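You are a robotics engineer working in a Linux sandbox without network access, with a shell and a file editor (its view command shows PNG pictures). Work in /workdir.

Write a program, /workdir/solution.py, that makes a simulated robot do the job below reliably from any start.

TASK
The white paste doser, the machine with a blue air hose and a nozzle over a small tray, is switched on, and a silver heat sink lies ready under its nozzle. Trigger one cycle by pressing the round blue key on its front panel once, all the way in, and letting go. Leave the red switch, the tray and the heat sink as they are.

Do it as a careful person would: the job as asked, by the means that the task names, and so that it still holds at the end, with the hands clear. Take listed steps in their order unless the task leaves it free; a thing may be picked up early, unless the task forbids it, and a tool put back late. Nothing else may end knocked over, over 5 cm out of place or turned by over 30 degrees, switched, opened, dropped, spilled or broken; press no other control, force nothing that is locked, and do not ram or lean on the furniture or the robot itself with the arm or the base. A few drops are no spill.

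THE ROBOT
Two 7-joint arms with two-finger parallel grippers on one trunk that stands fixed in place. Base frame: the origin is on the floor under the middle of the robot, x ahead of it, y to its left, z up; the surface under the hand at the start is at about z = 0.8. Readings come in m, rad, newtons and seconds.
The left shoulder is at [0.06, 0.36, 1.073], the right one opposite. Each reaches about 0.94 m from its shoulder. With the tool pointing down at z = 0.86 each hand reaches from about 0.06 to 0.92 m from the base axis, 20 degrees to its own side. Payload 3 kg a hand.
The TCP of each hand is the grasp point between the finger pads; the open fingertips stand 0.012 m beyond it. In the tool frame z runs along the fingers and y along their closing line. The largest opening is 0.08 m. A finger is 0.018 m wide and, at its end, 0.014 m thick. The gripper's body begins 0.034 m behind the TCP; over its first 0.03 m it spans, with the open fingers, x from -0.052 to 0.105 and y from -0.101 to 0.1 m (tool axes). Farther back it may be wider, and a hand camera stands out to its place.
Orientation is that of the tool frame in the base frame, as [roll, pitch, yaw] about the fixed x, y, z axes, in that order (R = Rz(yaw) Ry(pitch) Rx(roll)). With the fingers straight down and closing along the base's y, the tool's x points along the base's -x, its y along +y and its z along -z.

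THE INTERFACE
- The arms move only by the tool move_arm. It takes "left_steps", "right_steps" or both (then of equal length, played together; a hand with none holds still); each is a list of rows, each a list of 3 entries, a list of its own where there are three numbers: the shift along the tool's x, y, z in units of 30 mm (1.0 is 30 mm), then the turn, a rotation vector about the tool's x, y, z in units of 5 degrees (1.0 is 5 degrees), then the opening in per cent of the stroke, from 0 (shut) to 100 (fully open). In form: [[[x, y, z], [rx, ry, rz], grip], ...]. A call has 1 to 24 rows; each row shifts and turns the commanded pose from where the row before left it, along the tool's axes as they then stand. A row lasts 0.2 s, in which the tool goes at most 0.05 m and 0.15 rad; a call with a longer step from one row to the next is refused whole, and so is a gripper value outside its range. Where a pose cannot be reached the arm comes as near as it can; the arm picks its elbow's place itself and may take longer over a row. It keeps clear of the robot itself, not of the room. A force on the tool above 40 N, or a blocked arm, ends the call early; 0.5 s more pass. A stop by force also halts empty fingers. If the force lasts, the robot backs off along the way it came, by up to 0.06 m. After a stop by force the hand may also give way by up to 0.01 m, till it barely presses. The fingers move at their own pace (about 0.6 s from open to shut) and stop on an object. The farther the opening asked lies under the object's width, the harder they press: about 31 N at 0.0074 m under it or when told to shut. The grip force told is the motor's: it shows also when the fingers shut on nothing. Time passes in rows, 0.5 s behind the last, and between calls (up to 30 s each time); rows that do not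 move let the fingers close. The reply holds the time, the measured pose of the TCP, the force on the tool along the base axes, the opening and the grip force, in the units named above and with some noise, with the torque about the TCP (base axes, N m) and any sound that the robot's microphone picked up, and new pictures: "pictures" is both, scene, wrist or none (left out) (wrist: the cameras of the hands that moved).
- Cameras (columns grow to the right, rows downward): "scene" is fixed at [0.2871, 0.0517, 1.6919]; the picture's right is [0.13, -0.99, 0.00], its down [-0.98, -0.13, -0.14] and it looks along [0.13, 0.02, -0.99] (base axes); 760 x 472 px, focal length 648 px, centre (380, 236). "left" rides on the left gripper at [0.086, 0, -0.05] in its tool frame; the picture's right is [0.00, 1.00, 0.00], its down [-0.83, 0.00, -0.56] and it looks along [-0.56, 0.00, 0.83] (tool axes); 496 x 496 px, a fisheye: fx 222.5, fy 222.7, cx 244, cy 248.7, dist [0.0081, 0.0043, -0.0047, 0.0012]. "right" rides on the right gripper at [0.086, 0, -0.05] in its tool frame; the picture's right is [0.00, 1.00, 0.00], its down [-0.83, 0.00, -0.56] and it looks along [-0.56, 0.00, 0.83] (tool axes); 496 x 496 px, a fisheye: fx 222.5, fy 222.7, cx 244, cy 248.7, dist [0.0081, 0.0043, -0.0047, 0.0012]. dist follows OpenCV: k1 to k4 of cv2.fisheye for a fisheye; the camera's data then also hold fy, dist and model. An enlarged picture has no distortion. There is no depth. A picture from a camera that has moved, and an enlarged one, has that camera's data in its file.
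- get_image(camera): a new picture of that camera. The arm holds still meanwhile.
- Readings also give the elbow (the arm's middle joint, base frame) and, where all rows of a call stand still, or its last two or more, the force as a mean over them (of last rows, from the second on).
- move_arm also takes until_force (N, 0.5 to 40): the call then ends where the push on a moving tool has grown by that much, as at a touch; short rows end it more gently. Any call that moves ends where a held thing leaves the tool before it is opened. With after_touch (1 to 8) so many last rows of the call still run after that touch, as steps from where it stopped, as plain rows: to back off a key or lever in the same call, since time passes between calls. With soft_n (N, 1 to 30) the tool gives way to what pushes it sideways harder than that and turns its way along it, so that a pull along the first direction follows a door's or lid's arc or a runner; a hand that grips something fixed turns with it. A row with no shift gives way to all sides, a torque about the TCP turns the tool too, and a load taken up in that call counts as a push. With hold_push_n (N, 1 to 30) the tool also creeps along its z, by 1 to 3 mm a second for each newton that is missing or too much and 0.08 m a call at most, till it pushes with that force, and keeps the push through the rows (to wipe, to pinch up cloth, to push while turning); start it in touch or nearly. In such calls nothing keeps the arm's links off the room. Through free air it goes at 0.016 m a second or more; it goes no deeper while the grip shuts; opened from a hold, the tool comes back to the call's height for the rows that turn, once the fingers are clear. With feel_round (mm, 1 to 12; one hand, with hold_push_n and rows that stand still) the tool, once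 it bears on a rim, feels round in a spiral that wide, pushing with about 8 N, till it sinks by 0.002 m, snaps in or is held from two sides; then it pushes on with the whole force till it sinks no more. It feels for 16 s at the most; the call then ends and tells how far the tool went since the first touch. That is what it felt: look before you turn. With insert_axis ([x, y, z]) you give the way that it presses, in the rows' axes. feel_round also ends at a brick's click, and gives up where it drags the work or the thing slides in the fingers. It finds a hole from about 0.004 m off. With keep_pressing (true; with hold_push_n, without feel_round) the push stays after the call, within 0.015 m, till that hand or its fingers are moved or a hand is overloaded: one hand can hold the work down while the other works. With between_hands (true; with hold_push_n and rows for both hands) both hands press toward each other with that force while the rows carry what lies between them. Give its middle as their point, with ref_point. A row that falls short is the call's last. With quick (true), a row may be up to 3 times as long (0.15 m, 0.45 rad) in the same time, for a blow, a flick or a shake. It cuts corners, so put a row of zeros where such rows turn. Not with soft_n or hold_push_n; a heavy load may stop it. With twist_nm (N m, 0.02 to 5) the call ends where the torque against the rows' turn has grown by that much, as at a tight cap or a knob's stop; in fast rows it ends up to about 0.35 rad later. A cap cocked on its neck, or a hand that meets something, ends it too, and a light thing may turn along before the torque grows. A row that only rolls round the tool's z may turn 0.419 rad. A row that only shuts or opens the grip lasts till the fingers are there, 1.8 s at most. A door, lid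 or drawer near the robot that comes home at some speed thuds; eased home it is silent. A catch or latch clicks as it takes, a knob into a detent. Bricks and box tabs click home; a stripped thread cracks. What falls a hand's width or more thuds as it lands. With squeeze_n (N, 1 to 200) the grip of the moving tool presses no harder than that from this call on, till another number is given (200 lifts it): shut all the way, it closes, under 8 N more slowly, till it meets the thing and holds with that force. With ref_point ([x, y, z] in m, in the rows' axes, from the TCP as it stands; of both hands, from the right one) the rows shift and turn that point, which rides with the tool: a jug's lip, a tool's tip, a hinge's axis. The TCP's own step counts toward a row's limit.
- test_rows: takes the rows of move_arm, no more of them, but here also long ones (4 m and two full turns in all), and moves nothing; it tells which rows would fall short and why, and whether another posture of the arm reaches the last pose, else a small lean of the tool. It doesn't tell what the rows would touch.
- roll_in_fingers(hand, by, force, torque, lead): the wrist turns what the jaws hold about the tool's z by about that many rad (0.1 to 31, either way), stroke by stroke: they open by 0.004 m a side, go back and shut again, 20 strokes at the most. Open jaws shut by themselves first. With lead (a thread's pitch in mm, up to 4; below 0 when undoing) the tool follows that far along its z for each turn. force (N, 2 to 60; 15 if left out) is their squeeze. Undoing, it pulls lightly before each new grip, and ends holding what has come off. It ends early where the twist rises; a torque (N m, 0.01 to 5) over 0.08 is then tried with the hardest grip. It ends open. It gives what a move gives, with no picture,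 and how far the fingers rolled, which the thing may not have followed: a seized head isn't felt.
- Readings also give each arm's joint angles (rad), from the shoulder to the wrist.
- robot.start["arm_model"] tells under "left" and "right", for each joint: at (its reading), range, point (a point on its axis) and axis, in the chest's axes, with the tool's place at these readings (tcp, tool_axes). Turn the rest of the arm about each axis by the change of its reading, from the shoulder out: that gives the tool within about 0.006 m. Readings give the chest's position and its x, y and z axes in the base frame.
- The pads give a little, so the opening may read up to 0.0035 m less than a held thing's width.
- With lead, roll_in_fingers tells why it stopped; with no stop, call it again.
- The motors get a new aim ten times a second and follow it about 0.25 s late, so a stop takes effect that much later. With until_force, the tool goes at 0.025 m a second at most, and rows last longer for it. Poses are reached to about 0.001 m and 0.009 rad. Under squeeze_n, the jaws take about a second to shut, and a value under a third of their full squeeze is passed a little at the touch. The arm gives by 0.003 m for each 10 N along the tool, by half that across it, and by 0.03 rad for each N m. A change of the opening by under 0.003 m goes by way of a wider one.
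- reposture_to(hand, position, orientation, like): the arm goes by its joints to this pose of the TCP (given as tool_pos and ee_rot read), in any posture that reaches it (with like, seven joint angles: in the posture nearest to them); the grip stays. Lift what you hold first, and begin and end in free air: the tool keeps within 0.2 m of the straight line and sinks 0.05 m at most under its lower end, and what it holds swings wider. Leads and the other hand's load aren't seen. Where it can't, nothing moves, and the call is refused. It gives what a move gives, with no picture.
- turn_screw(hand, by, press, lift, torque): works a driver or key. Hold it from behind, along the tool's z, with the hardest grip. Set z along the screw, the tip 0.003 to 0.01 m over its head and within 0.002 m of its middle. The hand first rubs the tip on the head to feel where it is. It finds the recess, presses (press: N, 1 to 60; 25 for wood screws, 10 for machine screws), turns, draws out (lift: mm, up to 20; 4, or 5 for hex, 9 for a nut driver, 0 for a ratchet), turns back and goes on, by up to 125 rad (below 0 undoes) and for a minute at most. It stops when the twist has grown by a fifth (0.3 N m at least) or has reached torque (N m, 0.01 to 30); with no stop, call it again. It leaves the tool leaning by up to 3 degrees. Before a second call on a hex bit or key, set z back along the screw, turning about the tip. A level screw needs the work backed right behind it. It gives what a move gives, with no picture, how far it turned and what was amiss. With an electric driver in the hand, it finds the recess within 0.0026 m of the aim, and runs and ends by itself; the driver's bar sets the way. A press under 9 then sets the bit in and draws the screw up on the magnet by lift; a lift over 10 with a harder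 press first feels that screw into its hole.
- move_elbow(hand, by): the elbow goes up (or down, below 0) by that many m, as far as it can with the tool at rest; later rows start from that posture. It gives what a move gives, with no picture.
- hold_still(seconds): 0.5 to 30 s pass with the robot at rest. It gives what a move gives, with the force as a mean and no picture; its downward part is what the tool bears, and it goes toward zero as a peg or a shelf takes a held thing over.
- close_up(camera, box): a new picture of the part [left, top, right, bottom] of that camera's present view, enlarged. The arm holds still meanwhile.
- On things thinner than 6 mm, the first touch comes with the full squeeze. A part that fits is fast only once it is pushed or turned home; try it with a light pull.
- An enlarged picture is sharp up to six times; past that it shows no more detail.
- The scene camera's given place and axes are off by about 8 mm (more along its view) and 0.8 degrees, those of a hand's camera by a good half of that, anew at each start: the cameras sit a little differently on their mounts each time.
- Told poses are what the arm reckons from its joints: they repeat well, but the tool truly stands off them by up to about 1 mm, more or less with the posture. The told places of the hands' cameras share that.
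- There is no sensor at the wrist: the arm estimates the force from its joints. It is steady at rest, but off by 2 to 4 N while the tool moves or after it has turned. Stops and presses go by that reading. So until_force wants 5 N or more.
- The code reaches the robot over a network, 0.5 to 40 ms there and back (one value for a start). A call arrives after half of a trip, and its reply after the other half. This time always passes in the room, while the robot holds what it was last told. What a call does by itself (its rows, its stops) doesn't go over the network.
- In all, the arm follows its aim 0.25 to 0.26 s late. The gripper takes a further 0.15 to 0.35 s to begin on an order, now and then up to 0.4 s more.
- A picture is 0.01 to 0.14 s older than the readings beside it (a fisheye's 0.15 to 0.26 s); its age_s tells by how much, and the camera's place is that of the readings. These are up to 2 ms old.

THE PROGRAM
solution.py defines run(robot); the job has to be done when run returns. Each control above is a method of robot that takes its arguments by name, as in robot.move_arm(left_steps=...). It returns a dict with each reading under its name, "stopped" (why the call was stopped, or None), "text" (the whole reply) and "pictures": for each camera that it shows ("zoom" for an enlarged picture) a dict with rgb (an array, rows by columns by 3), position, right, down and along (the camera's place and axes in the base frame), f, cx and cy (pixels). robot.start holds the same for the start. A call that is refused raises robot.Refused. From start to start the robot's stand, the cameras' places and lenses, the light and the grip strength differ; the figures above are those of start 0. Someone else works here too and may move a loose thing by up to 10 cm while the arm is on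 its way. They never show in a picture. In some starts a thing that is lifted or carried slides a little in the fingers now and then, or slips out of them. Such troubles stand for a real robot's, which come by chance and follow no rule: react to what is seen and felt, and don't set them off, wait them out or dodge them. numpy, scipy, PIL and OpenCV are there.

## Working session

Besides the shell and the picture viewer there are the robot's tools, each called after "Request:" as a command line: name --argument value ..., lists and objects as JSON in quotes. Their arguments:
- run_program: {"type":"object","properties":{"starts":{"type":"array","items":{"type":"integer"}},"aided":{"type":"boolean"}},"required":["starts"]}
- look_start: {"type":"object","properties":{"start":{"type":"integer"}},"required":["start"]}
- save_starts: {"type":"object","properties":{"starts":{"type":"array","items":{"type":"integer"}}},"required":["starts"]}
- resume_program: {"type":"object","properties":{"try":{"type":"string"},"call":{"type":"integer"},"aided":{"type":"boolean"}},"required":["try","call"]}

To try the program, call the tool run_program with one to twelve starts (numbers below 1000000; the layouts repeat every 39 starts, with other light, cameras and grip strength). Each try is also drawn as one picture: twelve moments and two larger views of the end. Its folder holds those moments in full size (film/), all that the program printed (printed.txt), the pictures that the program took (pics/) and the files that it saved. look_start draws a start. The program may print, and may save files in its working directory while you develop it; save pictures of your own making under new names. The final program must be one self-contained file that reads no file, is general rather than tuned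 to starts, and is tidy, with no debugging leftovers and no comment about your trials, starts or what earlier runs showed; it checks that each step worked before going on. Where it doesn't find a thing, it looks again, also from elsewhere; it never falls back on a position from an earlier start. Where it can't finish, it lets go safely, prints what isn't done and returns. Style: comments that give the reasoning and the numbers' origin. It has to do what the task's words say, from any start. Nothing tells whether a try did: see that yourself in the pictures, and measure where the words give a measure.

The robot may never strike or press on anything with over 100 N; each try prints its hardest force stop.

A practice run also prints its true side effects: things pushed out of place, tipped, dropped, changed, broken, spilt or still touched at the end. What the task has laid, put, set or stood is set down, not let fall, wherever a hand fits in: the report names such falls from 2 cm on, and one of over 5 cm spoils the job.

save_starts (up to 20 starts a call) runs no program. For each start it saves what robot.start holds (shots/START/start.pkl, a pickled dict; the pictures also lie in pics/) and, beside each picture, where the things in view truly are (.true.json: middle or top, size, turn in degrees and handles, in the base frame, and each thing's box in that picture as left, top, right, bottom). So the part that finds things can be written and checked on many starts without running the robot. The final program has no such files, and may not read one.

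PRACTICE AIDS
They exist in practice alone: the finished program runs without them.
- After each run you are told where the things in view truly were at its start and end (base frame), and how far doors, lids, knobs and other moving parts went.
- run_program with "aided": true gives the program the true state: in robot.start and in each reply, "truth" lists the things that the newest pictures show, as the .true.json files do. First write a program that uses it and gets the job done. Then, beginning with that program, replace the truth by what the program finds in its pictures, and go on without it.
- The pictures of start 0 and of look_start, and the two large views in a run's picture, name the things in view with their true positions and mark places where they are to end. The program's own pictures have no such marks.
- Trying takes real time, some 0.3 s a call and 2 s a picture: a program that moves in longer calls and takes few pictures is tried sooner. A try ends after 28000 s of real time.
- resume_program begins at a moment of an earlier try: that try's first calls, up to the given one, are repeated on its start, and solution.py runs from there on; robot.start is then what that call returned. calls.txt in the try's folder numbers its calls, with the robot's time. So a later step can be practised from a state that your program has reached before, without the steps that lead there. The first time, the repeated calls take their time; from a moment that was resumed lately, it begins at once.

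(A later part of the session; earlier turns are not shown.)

View /workdir/pics/sheet0.png

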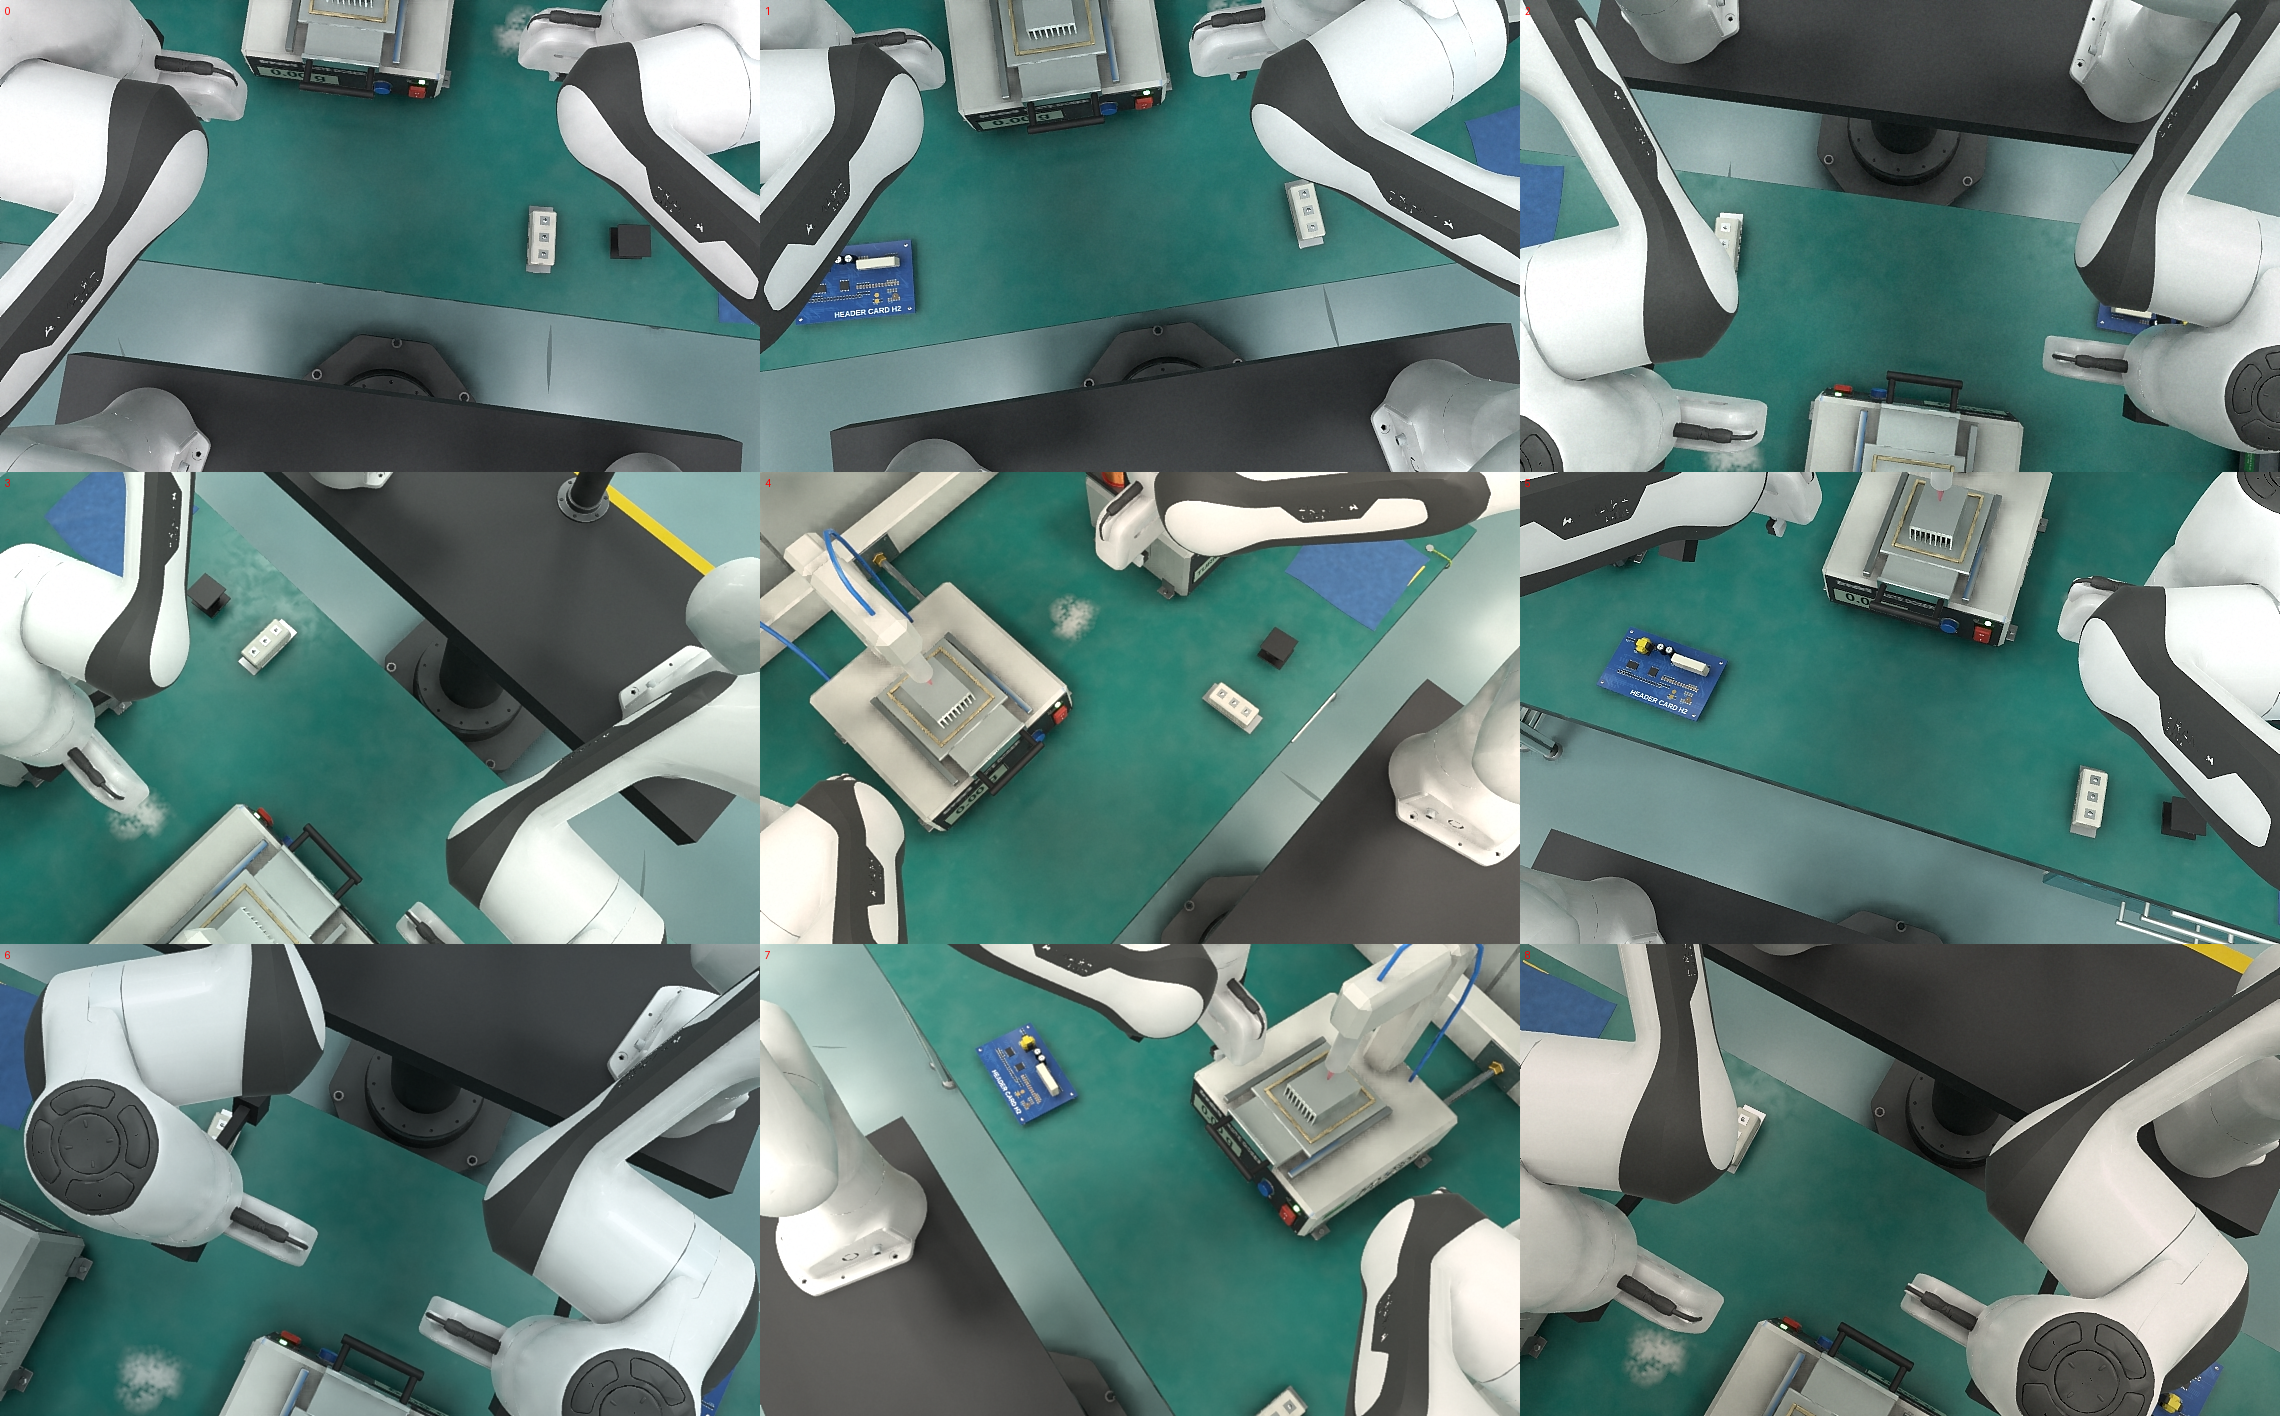

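View /workdir/pics/sheet9.png

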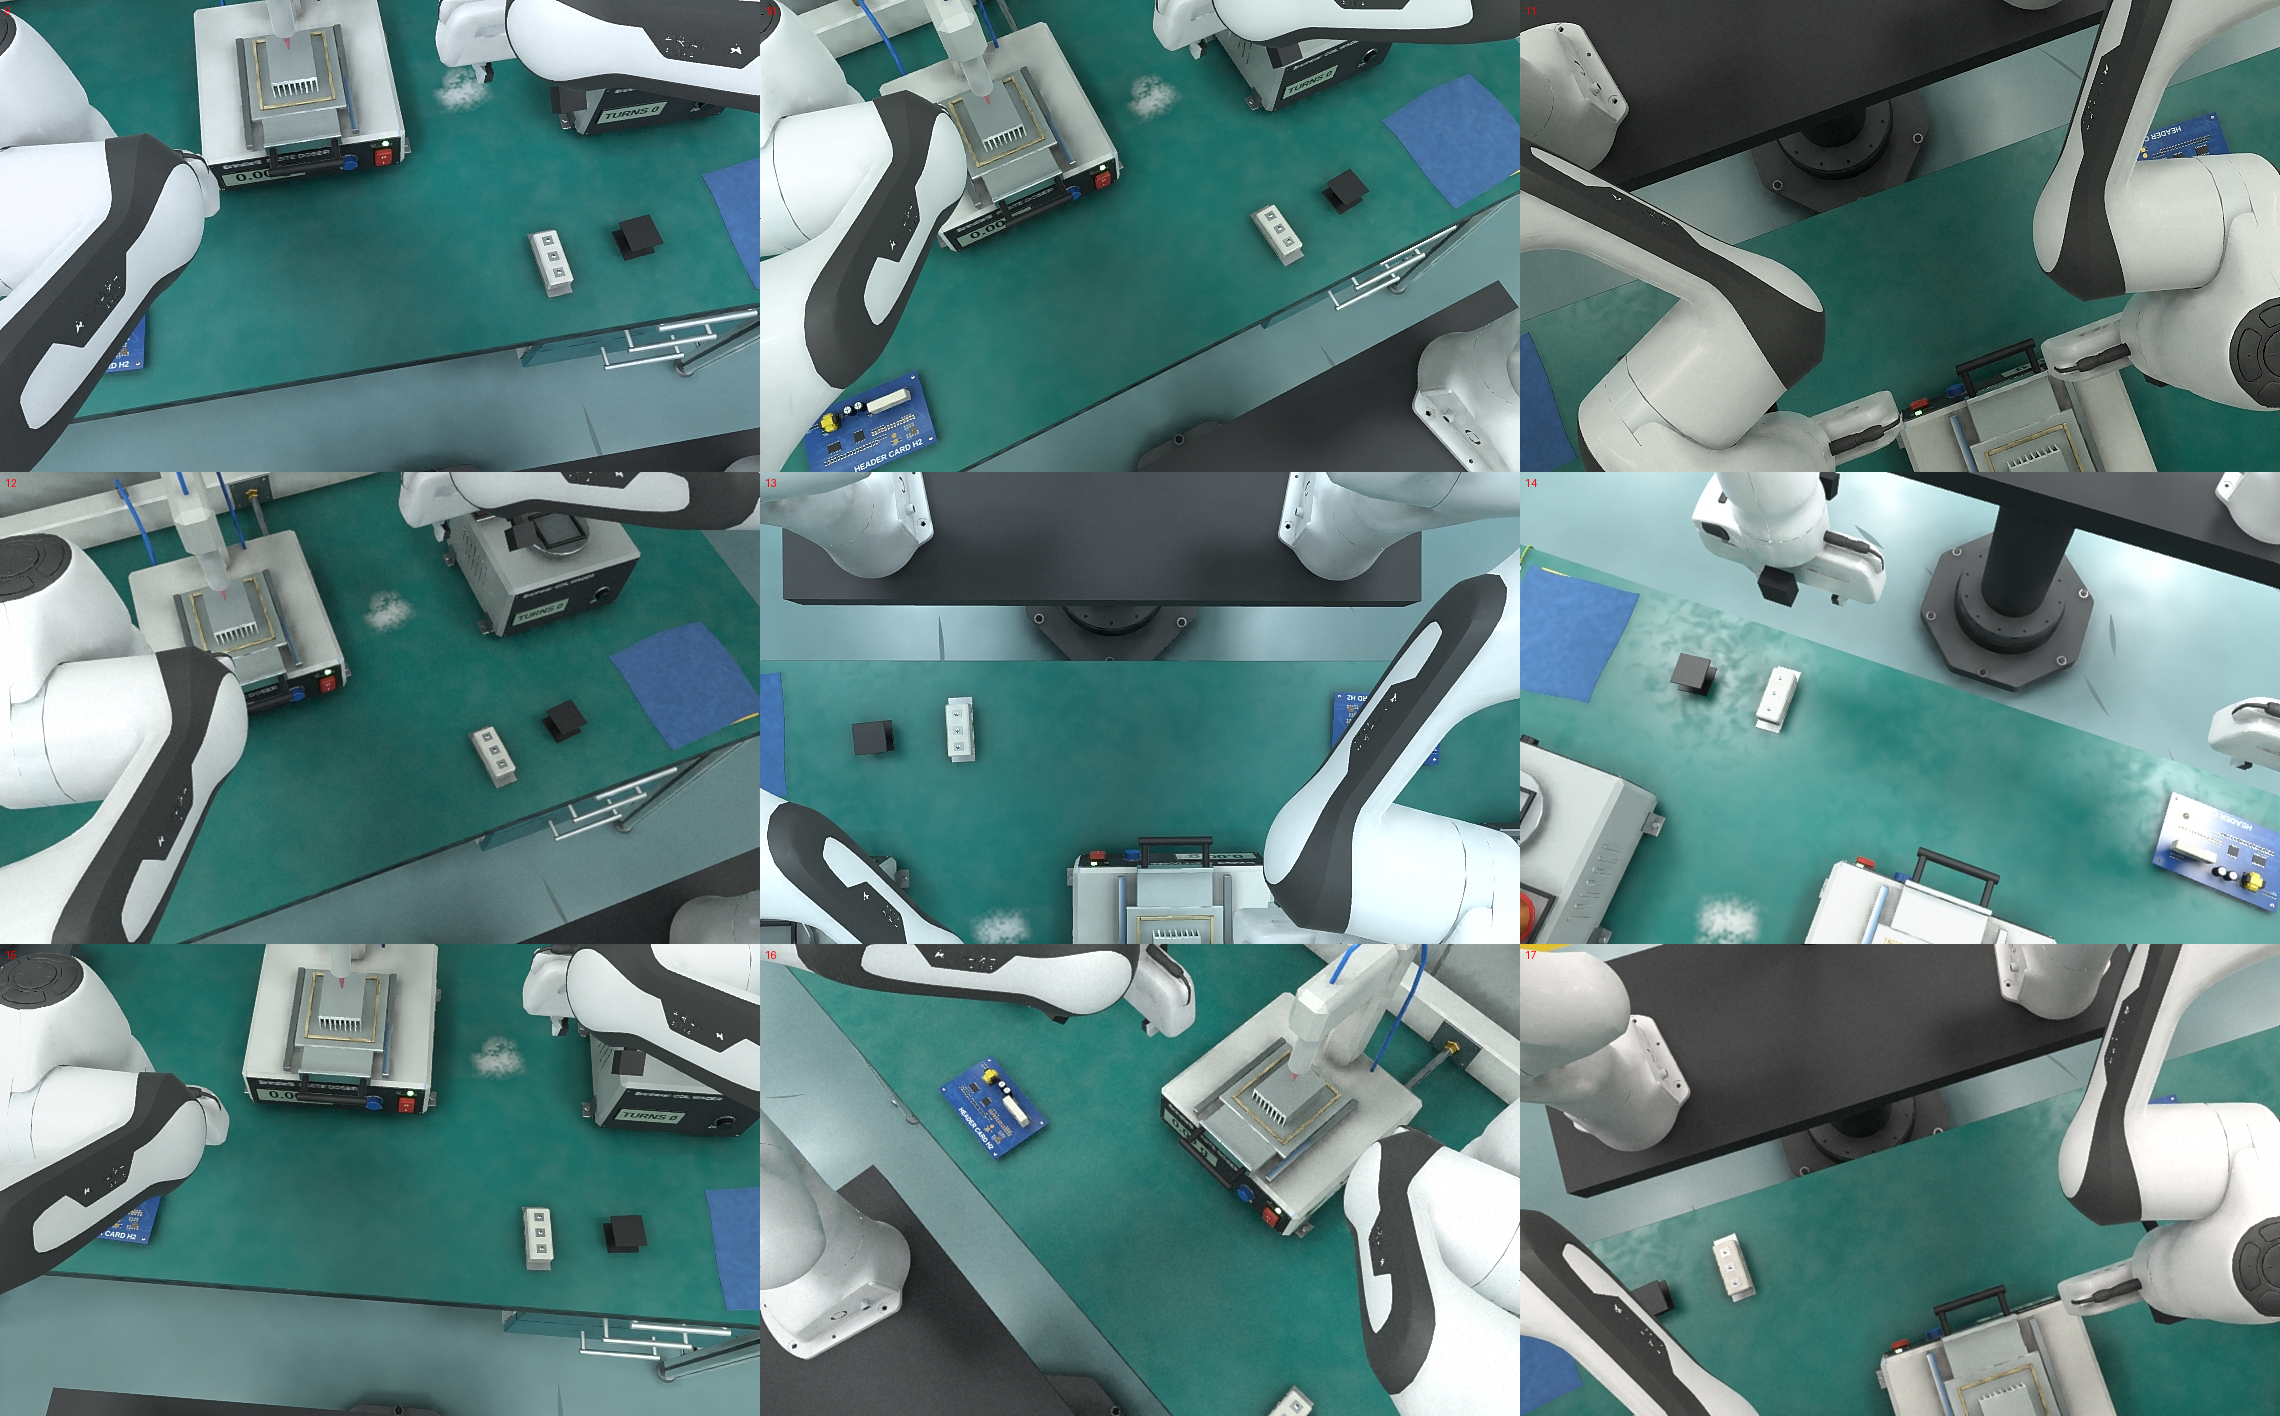

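View /workdir/pics/sheet18.png

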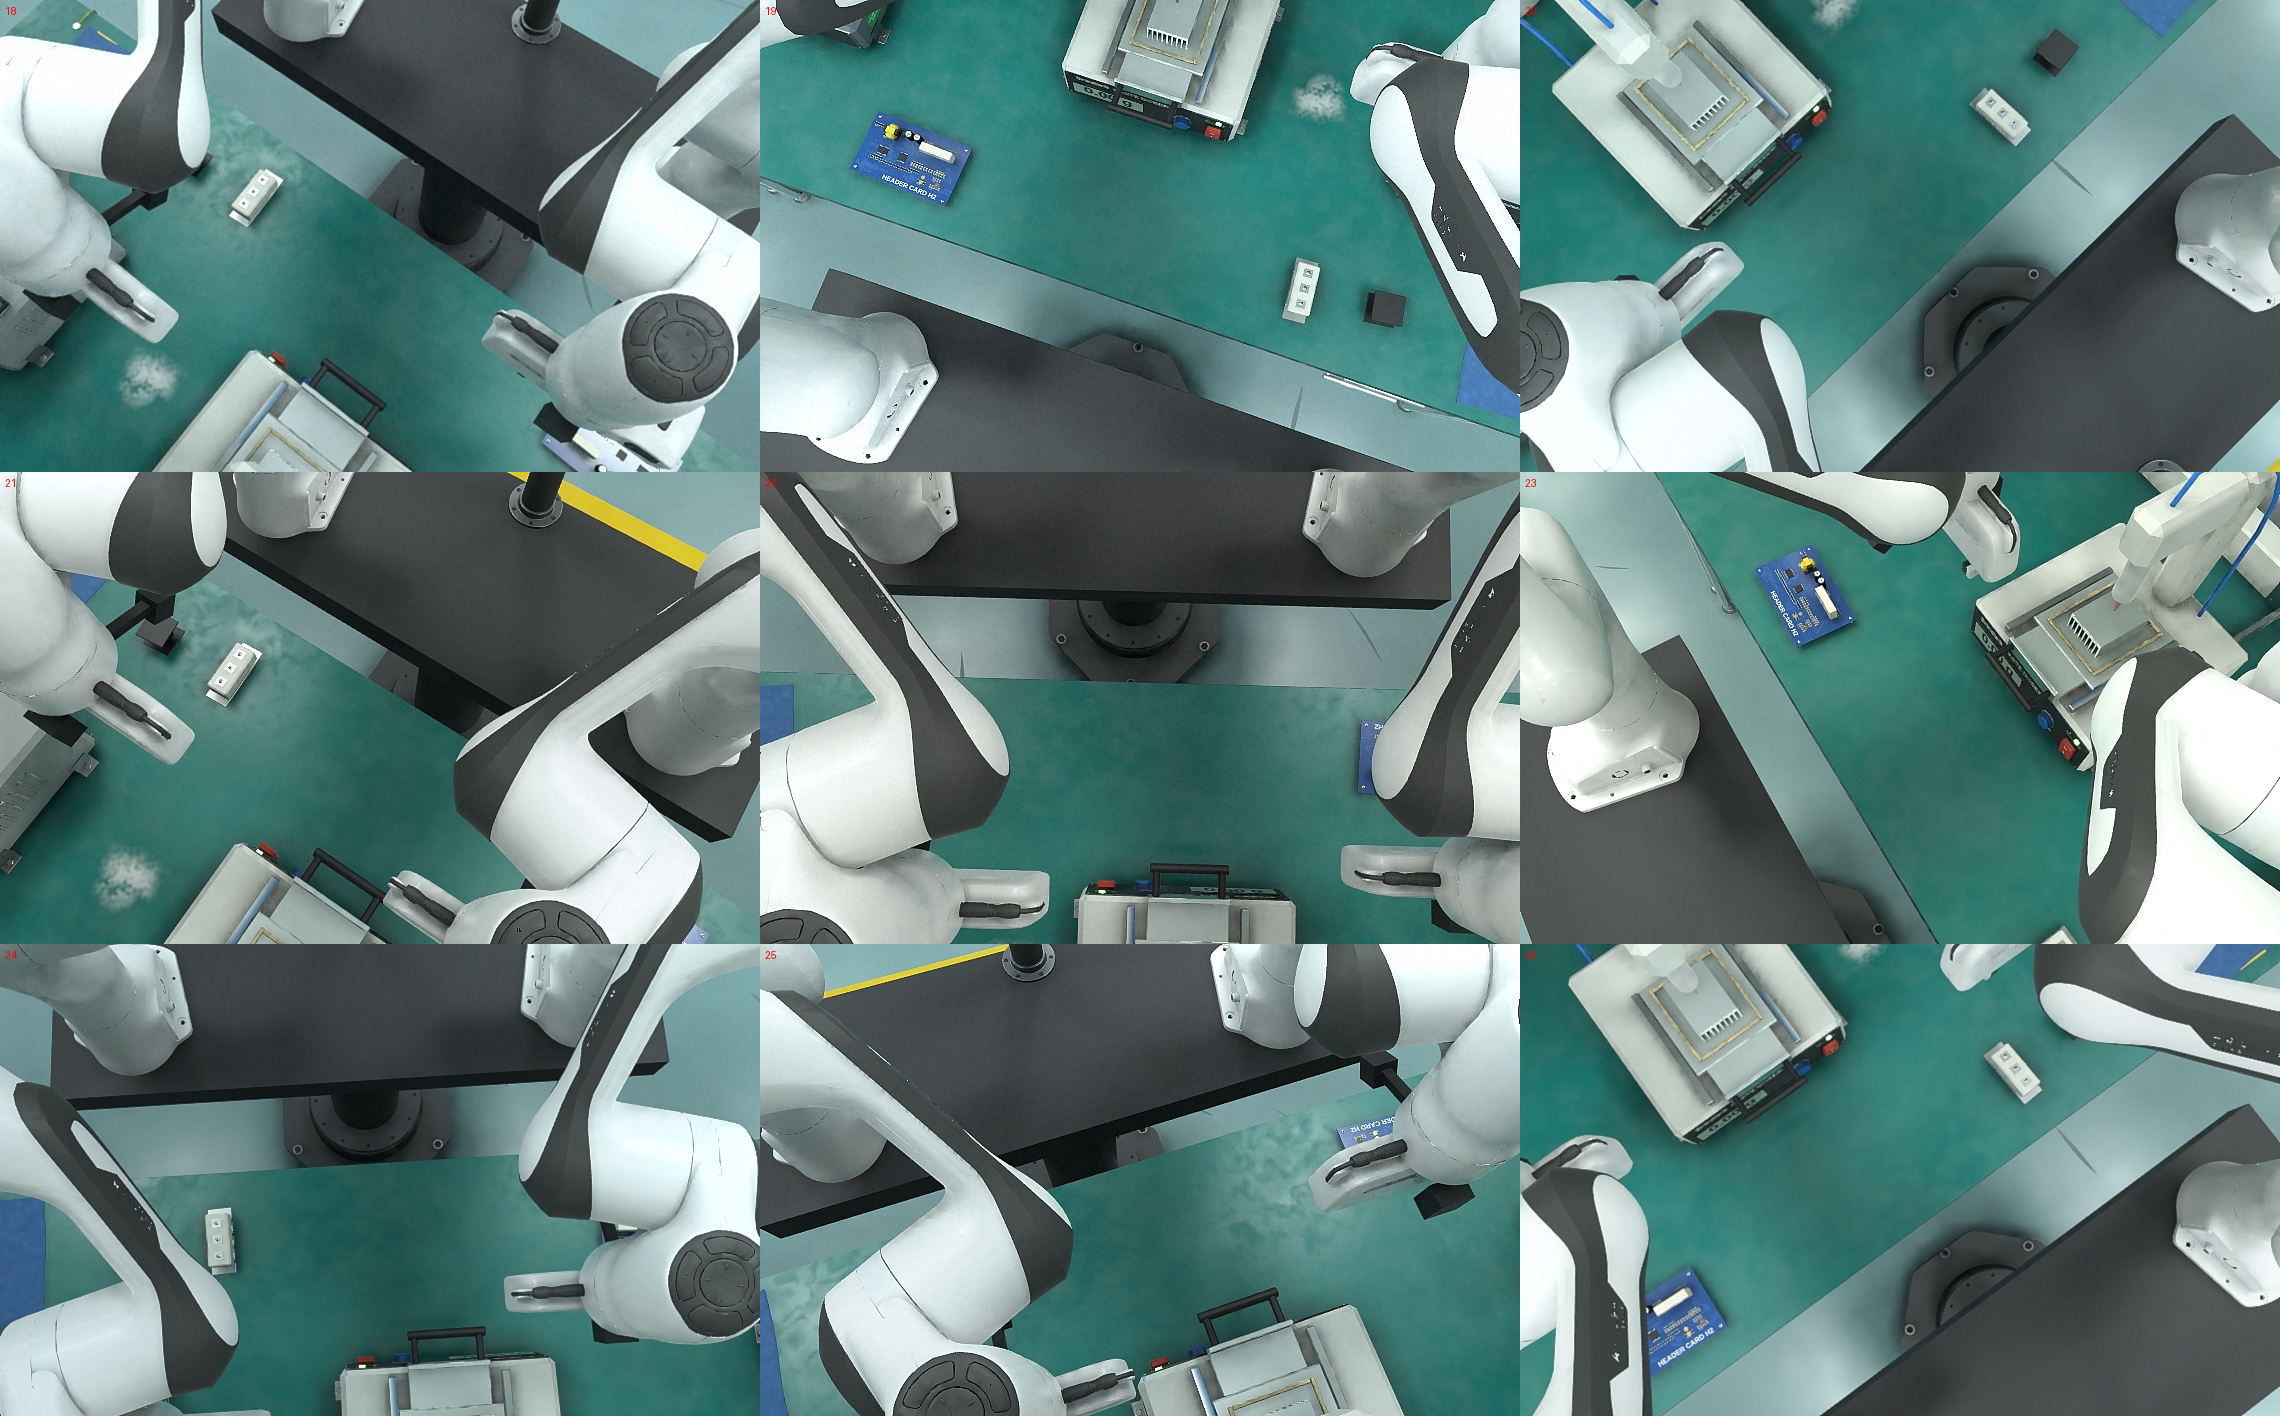

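```bash
cd /workdir; python3 -c "
import json,glob,pickle
for s in (0,1,14,17):
    t={}
    for f in glob.glob(f'shots/{s}/pics/*.true.json'):
        for th in json.load(open(f))['things']: t[th['name']]=th
    print(s)
    for n,th in t.items(): print('  ',n,th['centre'],th.get('size'),th.get('handles'))
for s in range(29):
    d=pickle.load(open(f'shots/{s}/start.pkl','rb'))
    print(s,d['left_ee_rot'],d['right_ee_rot'],d['right_joint angles'],d['pictures']['right']['f'],d['pictures']['right']['rgb'].shape,d['pictures']['scene']['rgb'].shape)
"; nproc; python3 -c "import cv2,scipy,numpy;print(cv2.__version__,scipy.__version__,numpy.__version__)"
```

```text
0
   paste doser dose key [0.584, 0.085, 0.848] None [[0.578, 0.085, 0.848]]
   coil winder spindle [0.67, -0.36, 0.939] None None
   copper wire spool [0.768, -0.294, 0.957] [0.06, 0.06, 0.04] None
   coil winder spool turntable [0.768, -0.294, 0.936] None None
   transistor module [0.41, -0.16, 0.813] [0.034, 0.094, 0.027] None
   paste doser power switch [0.583, 0.037, 0.85] None [[0.581, 0.037, 0.836]]
   bobbin [0.42, -0.28, 0.817] [0.044, 0.044, 0.034] None
   press-fit header [0.428, 0.419, 0.825] None None
   coil winder zero key [0.584, -0.42, 0.86] None [[0.578, -0.42, 0.86]]
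   header card [0.41, 0.46, 0.814] [0.16, 0.1, 0.028] None
   paste doser slide tray [0.676, 0.14, 0.897] None [[0.552, 0.14, 0.906]]
   heat sink [0.71, 0.14, 0.915] [0.06, 0.08, 0.03] None
   coil winder crank [0.69, -0.507, 0.949] None [[0.69, -0.53, 0.97]]
   wiping cloth [0.423, -0.502, 0.801] None None
1
   paste doser dose key [0.534, 0.035, 0.848] None [[0.528, 0.035, 0.848]]
   paste doser power switch [0.533, -0.013, 0.85] None [[0.531, -0.013, 0.836]]
   paste doser slide tray [0.626, 0.09, 0.897] None [[0.502, 0.09, 0.906]]
   press-fit header [0.378, 0.369, 0.825] None None
   heat sink [0.66, 0.09, 0.915] [0.06, 0.08, 0.03] None
   transistor module [0.36, -0.21, 0.813] [0.034, 0.094, 0.027] None
   header card [0.36, 0.41, 0.814] [0.16, 0.1, 0.028] None
   coil winder spindle [0.62, -0.41, 0.939] None None
   copper wire spool [0.718, -0.344, 0.957] [0.06, 0.06, 0.04] None
   bobbin [0.37, -0.33, 0.817] [0.044, 0.044, 0.034] None
   coil winder spool turntable [0.718, -0.344, 0.936] None None
   arbor press lever [0.627, 0.551, 1.178] None [[0.585, 0.535, 1.316]]
   coil winder zero key [0.534, -0.47, 0.86] None [[0.528, -0.47, 0.86]]
   arbor press ram [0.63, 0.67, 1.007] None None
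   arbor press slide tray [0.602, 0.67, 0.877] None [[0.462, 0.67, 0.886]]
   coil winder crank [0.64, -0.558, 0.949] None [[0.64, -0.58, 0.97]]
14
   paste doser dose key [0.834, -0.015, 0.848] None [[0.828, -0.015, 0.848]]
   transistor module [0.66, -0.26, 0.813] [0.034, 0.094, 0.027] None
   press-fit header [0.678, 0.319, 0.825] None None
   header card [0.66, 0.36, 0.814] [0.16, 0.1, 0.028] None
   bobbin [0.67, -0.38, 0.817] [0.044, 0.044, 0.034] None
   paste doser power switch [0.833, -0.063, 0.85] None [[0.831, -0.063, 0.836]]
   coil winder zero key [0.834, -0.52, 0.86] None [[0.828, -0.52, 0.86]]
   coil winder spindle [0.92, -0.46, 0.939] None None
   wiping cloth [0.673, -0.602, 0.801] None None
   paste doser slide tray [0.926, 0.04, 0.897] None [[0.802, 0.04, 0.906]]
   arbor press ram [0.93, 0.62, 1.007] None None
   arbor press slide tray [0.901, 0.62, 0.877] None [[0.762, 0.62, 0.886]]
17
   paste doser dose key [0.534, -0.015, 0.848] None [[0.528, -0.015, 0.848]]
   copper wire spool [0.718, -0.394, 0.957] [0.06, 0.06, 0.04] None
   coil winder spool turntable [0.718, -0.394, 0.936] None None
   coil winder spindle [0.62, -0.46, 0.939] None None
   paste doser slide tray [0.626, 0.04, 0.897] None [[0.502, 0.04, 0.906]]
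   heat sink [0.66, 0.04, 0.915] [0.06, 0.08, 0.03] None
   press-fit header [0.378, 0.319, 0.825] None None
   header card [0.36, 0.36, 0.814] [0.16, 0.1, 0.028] None
   paste doser power switch [0.533, -0.063, 0.85] None [[0.531, -0.063, 0.836]]
   coil winder zero key [0.534, -0.52, 0.86] None [[0.528, -0.52, 0.86]]
   coil winder crank [0.64, -0.607, 0.949] None [[0.64, -0.63, 0.97]]
   transistor module [0.36, -0.26, 0.813] [0.034, 0.094, 0.027] None
   bobbin [0.37, -0.38, 0.817] [0.044, 0.044, 0.034] None
   arbor press ram [0.63, 0.62, 1.007] None None
   arbor press slide tray [0.601, 0.62, 0.877] None [[0.462, 0.62, 0.886]]
0 [-3.142, 0.0, -3.14] [3.141, 0.0, -3.14] [0.297, 0.044, 0.084, 2.152, -0.005, 0.948, 0.382] 222.5 (496, 496, 3) (472, 760, 3)
1 [3.142, 0.0, 3.141] [-3.141, 0.0, 3.14] [0.347, -0.168, 0.099, 2.346, 0.019, 0.962, 0.435] 222.5 (496, 496, 3) (472, 760, 3)
2 [-3.141, -0.002, -3.14] [-3.141, 0.0, -3.14] [0.284, 0.035, 0.077, 1.993, -0.003, 1.114, 0.361] 222.5 (496, 496, 3) (472, 760, 3)
3 [3.142, 0.0, 3.142] [3.141, 0.0, 3.142] [0.295, 0.361, 0.077, 1.799, -0.033, 0.981, 0.386] 222.5 (496, 496, 3) (472, 760, 3)
4 [3.14, 0.0, 3.14] [3.14, 0.002, 3.141] [0.147, -0.204, 0.119, 2.26, 0.028, 1.082, 0.251] 222.5 (496, 496, 3) (472, 760, 3)
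5 [3.142, 0.0, -3.141] [3.142, 0.0, 3.141] [0.269, -0.178, 0.096, 2.377, 0.021, 0.942, 0.351] 222.5 (496, 496, 3) (472, 760, 3)
6 [-3.141, 0.002, 3.14] [-3.14, 0.002, -3.142] [0.518, -0.031, 0.094, 2.26, 0.002, 0.913, 0.613] 222.5 (496, 496, 3) (472, 760, 3)
7 [-3.141, 0.0, -3.14] [-3.14, -0.001, -3.138] [0.195, -0.068, 0.086, 2.278, 0.005, 0.934, 0.276] 222.5 (496, 496, 3) (472, 760, 3)
8 [3.142, 0.0, -3.14] [3.141, -0.002, 3.141] [0.314, 0.059, 0.082, 2.026, -0.005, 1.058, 0.398] 222.5 (496, 496, 3) (472, 760, 3)
9 [-3.14, 0.0, -3.137] [-3.141, 0.0, 3.141] [0.332, -0.009, 0.138, 2.105, 0.002, 1.045, 0.468] 222.5 (496, 496, 3) (472, 760, 3)
10 [3.142, 0.0, -3.141] [3.138, -0.002, 3.138] [0.218, -0.122, 0.096, 2.243, 0.017, 1.021, 0.307] 222.5 (496, 496, 3) (472, 760, 3)
11 [3.142, 0.0, -3.14] [3.141, 0.0, -3.14] [0.37, 0.037, 0.08, 2.206, -0.003, 0.899, 0.452] 222.5 (496, 496, 3) (472, 760, 3)
12 [3.141, 0.0, -3.14] [-3.142, 0.0, 3.142] [0.208, 0.106, 0.096, 1.927, -0.01, 1.108, 0.307] 222.5 (496, 496, 3) (472, 760, 3)
13 [3.141, 0.0, 3.142] [3.142, 0.0, 3.14] [0.162, 0.307, 0.084, 1.871, -0.03, 0.963, 0.26] 222.5 (496, 496, 3) (472, 760, 3)
14 [-3.141, 0.0, -3.142] [-3.141, 0.0, -3.141] [0.159, 0.03, 0.084, 2.267, -0.003, 0.845, 0.244] 222.5 (496, 496, 3) (472, 760, 3)
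15 [-3.142, 0.0, -3.142] [3.142, 0.0, -3.14] [0.253, 0.031, 0.079, 2.065, -0.003, 1.047, 0.333] 222.5 (496, 496, 3) (472, 760, 3)
16 [3.141, 0.0, 3.142] [3.141, 0.0, -3.141] [0.26, 0.143, 0.084, 2.072, -0.014, 0.925, 0.353] 222.5 (496, 496, 3) (472, 760, 3)
17 [-3.141, 0.0, -3.14] [3.142, -0.002, -3.14] [0.082, 0.068, 0.061, 1.993, -0.005, 1.082, 0.145] 222.5 (496, 496, 3) (472, 760, 3)
18 [3.141, 0.002, -3.141] [-3.142, 0.0, 3.142] [0.316, 0.23, 0.106, 1.773, -0.026, 1.138, 0.431] 222.5 (496, 496, 3) (472, 760, 3)
19 [-3.141, 0.0, 3.141] [-3.141, 0.0, -3.141] [0.169, -0.195, 0.087, 2.253, 0.019, 1.084, 0.246] 222.5 (496, 496, 3) (472, 760, 3)
20 [3.141, 0.0, -3.14] [3.142, 0.0, -3.141] [0.08, 0.169, 0.063, 2.032, -0.012, 0.941, 0.15] 222.5 (496, 496, 3) (472, 760, 3)
21 [-3.141, 0.0, -3.141] [3.14, 0.0, -3.142] [0.293, -0.201, 0.101, 2.311, 0.024, 1.03, 0.38] 222.5 (496, 496, 3) (472, 760, 3)
22 [-3.141, 0.0, -3.14] [-3.141, 0.0, 3.141] [0.323, -0.068, 0.084, 2.126, 0.007, 1.084, 0.403] 222.5 (496, 496, 3) (472, 760, 3)
23 [-3.142, 0.0, -3.141] [-3.141, -0.002, 3.141] [0.346, 0.026, 0.077, 2.149, -0.002, 0.967, 0.424] 222.5 (496, 496, 3) (472, 760, 3)
24 [3.142, -0.002, -3.14] [3.14, -0.002, 3.14] [0.194, 0.187, 0.077, 2.018, -0.016, 0.939, 0.283] 222.5 (496, 496, 3) (472, 760, 3)
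25 [3.142, 0.0, -3.142] [-3.141, 0.0, 3.142] [0.319, 0.051, 0.087, 2.251, -0.005, 0.84, 0.41] 222.5 (496, 496, 3) (472, 760, 3)
26 [3.141, -0.002, -3.138] [3.141, 0.0, -3.14] [0.154, -0.318, 0.154, 2.372, 0.054, 1.086, 0.274] 222.5 (496, 496, 3) (472, 760, 3)
27 [3.142, -0.002, 3.141] [3.14, 0.0, -3.141] [0.225, -0.246, 0.143, 2.391, 0.044, 0.993, 0.342] 222.5 (496, 496, 3) (472, 760, 3)
28 [-3.141, 0.0, -3.141] [-3.141, 0.0, -3.14] [0.206, 0.052, 0.087, 2.234, -0.005, 0.855, 0.297] 222.5 (496, 496, 3) (472, 760, 3)
2
4.12.0 1.16.1 2.3.5
```

```bash
cd /workdir; cat > kin.py <<'E'
import pickle, numpy as np
from scipy.spatial.transform import Rotation as Rot
from scipy.optimize import least_squares
d=pickle.load(open('shots/0/start.pkl','rb'))
CH=np.array(d['chest position'])
def fk(hand,q):
    m=d['arm_model'][hand]
    R=np.eye(3);t=np.zeros(3);pts=[]
    for p,a,dq in zip(np.array(m['point']),np.array(m['axis']),np.array(q)-m['at']):
        pts.append(R@p+t+CH)
        r=Rot.from_rotvec(a/np.linalg.norm(a)*dq).as_matrix()
        t=t+R@(p-r@p);R=R@r
    return R@m['tcp']+t+CH,R@np.array(m['tool_axes']).T,np.array(pts)
def tool(yaw,pitch):
    y,p=np.radians([yaw,pitch])
    z=np.array([np.cos(p)*np.cos(y),np.cos(p)*np.sin(y),-np.sin(p)])
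    x=np.array([np.sin(p)*np.cos(y),np.sin(p)*np.sin(y),np.cos(p)])
    return np.c_[x,np.cross(z,x),z]
def ik(hand,P,R,q0,w=0.01):
    rg=np.array(d['arm_model'][hand]['range']);mid=rg.mean(1);half=(rg[:,1]-rg[:,0])/2
    def f(q):
        p,r,_=fk(hand,q)
        return np.r_[(p-P)*3,Rot.from_matrix(r@R.T).as_rotvec(),w*((q-mid)/half)**3, 0.1*w*(q-d['arm_model'][hand]['at'])]
    s=least_squares(f,np.clip(q0,rg[:,0]+.01,rg[:,1]-.01),bounds=rg.T,max_nfev=150)
    return s.x,np.linalg.norm(s.fun[:6]),np.min(half-abs(s.x-mid))
if __name__=='__main__':
    np.set_printoptions(precision=2,suppress=True,linewidth=200)
    for K in [(0.528,-0.015),(0.578,0.085),(0.828,-0.015)]:
      for hand in ['right','left']:
        for yaw in [0,20]:
            R=tool(yaw,15);P=np.r_[K,0.848]-0.012*R[:,2]
            for q5 in (-2,2):
                best=None
                for q7 in (-2.5,0):
                    q0=np.array(d['arm_model'][hand]['at']);q0[4]=q5;q0[6]=q7
                    q,e,mg=ik(hand,P,R,q0)
                    if e<2e-3 and (best is None or mg>best[1]): best=(q,mg)
                if best:
                    q,mg=best;pts=fk(hand,q)[2]
                    print(K,hand,yaw,q,round(mg,2),'elbow',pts[3],'wrist',pts[5])
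E
python3 kin.py
```

```text
(0.528, -0.015) right 0 [ 1.39  0.54 -0.53  2.3  -2.09  0.89 -0.17] 0.73 elbow [ 0.14 -0.15  1.31] wrist [ 0.34 -0.03  0.99]
(0.528, -0.015) right 0 [ 2.06  1.47 -0.98  2.34  0.91 -0.39 -2.24] 0.19 elbow [-0.03 -0.05  1.06] wrist [ 0.3  -0.08  0.85]
(0.528, -0.015) right 20 [ 1.44  0.54 -0.65  2.38 -2.64  0.88  0.13] 0.22 elbow [ 0.14 -0.15  1.31] wrist [ 0.35 -0.07  0.99]
(0.528, -0.015) left 0 [ 1.35  0.56 -0.46  2.24 -2.03  0.9  -0.24] 0.8 elbow [0.15 0.14 1.3 ] wrist [0.34 0.01 0.99]
(0.528, -0.015) left 0 [ 2.11  1.55 -1.01  2.25  1.05 -0.27 -2.34] 0.18 elbow [-0.04  0.05  1.04] wrist [0.3  0.05 0.85]
(0.528, -0.015) left 20 [ 1.17  0.6  -0.21  2.09 -1.61  1.13 -0.46] 0.94 elbow [0.17 0.14 1.29] wrist [ 0.33 -0.04  0.98]
(0.578, 0.085) right 0 [ 1.39  0.76 -0.55  1.94 -1.88  0.75 -0.36] 0.97 elbow [ 0.15 -0.1   1.25] wrist [0.39 0.05 0.98]
(0.578, 0.085) right 0 [ 1.68  1.38 -0.79  1.61  1.8  -0.55 -3.49] 0.03 elbow [ 0.08 -0.03  1.08] wrist [0.34 0.11 0.82]
(0.578, 0.085) right 20 [ 1.33  0.7  -0.54  2.01 -2.5   0.71 -0.  ] 0.36 elbow [ 0.16 -0.12  1.27] wrist [0.4  0.02 0.99]
(0.578, 0.085) left 0 [ 1.33  0.57 -0.65  2.32 -2.31  0.83 -0.02] 0.55 elbow [0.16 0.15 1.3 ] wrist [0.39 0.09 0.99]
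(0.578, 0.085) left 0 [-1.25 -1.54  2.08  2.43  0.43 -0.58 -1.81] 0.0 elbow [0.03 0.04 1.04] wrist [0.36 0.17 0.88]
(0.578, 0.085) left 20 [ 1.21  0.58 -0.47  2.22 -1.79  0.95 -0.33] 0.82 elbow [0.18 0.15 1.3 ] wrist [0.39 0.05 0.99]
(0.578, 0.085) left 20 [-1.33 -1.05  2.01  2.21 -1.43  0.4  -0.3 ] 0.68 elbow [0.06 0.06 1.2 ] wrist [0.39 0.04 0.99]
(0.828, -0.015) right 0 [ 0.85  1.1  -0.56  1.27 -2.07  0.39 -0.37] 0.63 elbow [ 0.3  -0.15  1.15] wrist [ 0.64 -0.05  0.98]
(0.828, -0.015) left 0 [ 0.83  1.13 -0.51  1.2  -1.96  0.41 -0.5 ] 0.6 elbow [0.3  0.15 1.14] wrist [0.64 0.03 0.98]
(0.828, -0.015) left 20 [ 0.76  1.16 -0.3   1.1  -1.52  0.79 -0.91] 0.56 elbow [0.31 0.16 1.13] wrist [ 0.62 -0.02  0.96]
```

```bash
cd /workdir; cat > common.py <<'E'
import numpy as np, pickle
from scipy.spatial.transform import Rotation as Rot
from scipy.optimize import least_squares
np.set_printoptions(precision=4,suppress=True,linewidth=200)
def tool(yaw,pitch):
    y,p=np.radians([yaw,pitch])
    z=np.array([np.cos(p)*np.cos(y),np.cos(p)*np.sin(y),-np.sin(p)])
    x=np.array([np.sin(p)*np.cos(y),np.sin(p)*np.sin(y),np.cos(p)])
    return np.c_[x,np.cross(z,x),z]
class B:
    def __init__(s,robot):
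        s.r=robot;s.last=robot.start;s.model=robot.start.get('arm_model');s.ch=np.array(robot.start['chest position'])
    def pose(s,h): return np.array(s.last[h+'_tool_pos']),Rot.from_euler('xyz',s.last[h+'_ee_rot']).as_matrix()
    def fk(s,hand,q):
        m=s.model[hand];R=np.eye(3);t=np.zeros(3);pts=[]
        for p,a,dq in zip(np.array(m['point']),np.array(m['axis']),np.array(q)-m['at']):
            pts.append(R@p+t+s.ch)
            r=Rot.from_rotvec(a/np.linalg.norm(a)*dq).as_matrix()
            t=t+R@(p-r@p);R=R@r
        return R@m['tcp']+t+s.ch,R@np.array(m['tool_axes']).T,np.array(pts)
    def rows(s,h,P,R,grip,step=0.04,turn=0.12):
        p0,R0=s.pose(h)
        if R is None:R=R0
        rv=Rot.from_matrix(R0.T@R).as_rotvec();d=np.array(P)-p0
        n=int(max(1,np.ceil(np.linalg.norm(d)/step),np.ceil(np.linalg.norm(rv)/turn)))
        return [[((R0@Rot.from_rotvec(rv*i/n).as_matrix()).T@d/n/0.03).tolist(),(np.degrees(rv)/n/5).tolist(),grip] for i in range(n)]
    def go(s,h,P,R=None,grip=0,step=0.04,**k):
        rows=s.rows(h,P,R,grip,step)
        for i in range(0,len(rows),24):
            s.last=s.r.move_arm(**{h+'_steps':rows[i:i+24]},**k)
            if s.last['stopped']:break
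        s.show(h,P)
        return s.last
    def show(s,h,P=None):
        l=s.last
        print(l['t'],h,'aim',P,'at',l[h+'_tool_pos'],l[h+'_ee_rot'],'q',l[h+'_joint angles'],'elbow',l[h+'_elbow'],'F',l[h+'_force'],l['stopped'])
E
cat common.py > solution.py; cat >> solution.py <<'E'
def run(robot):
    b=B(robot)
    tr=robot.start['truth']
    print(tr)
    things=tr['things'] if isinstance(tr,dict) else tr
    K=np.array([t for t in things if t['name']=='paste doser dose key'][0]['handles'][0])
    p,_=b.pose('right')
    b.go('right',[p[0],p[1],1.12],grip=100)
    b.go('right',[0.40,-0.40,1.12],grip=100)
    p,_=b.pose('left')
    b.go('left',[p[0],p[1],1.12],grip=0)
    b.go('left',[0.38,0.15,1.12],grip=0,pictures='both')
    print(b.last['text'])
    R=tool(10,30)
    b.last=robot.reposture_to(hand='left',position=[0.42,0.05,1.05],orientation=Rot.from_matrix(R).as_euler('xyz').tolist(),like=[1.2,0.2,-0.3,2.3,-1.7,1.0,-0.4])
    print(b.last['text'])
    pics=[]
    pics.append(robot.get_image(camera='left')['pictures']['left'])
    robot.get_image(camera='scene')
    R=tool(20,15)
    for off in ([-0.13,0,0.10],[-0.10,0,0.04],[-0.06,0,0.02]):
        r=b.go('left',K+off,R,pictures='both');pics.append(r['pictures']['left'])
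    print(r['text'])
    r=robot.close_up(camera='left',box=[150,150,400,400]);print(r['text']);pics.append(r['pictures']['zoom'])
    print({k:v for k,v in pics[-1].items() if k!='rgb'})
    pickle.dump(pics,open('pics.pkl','wb'))
E
```

```text
(no output)
```

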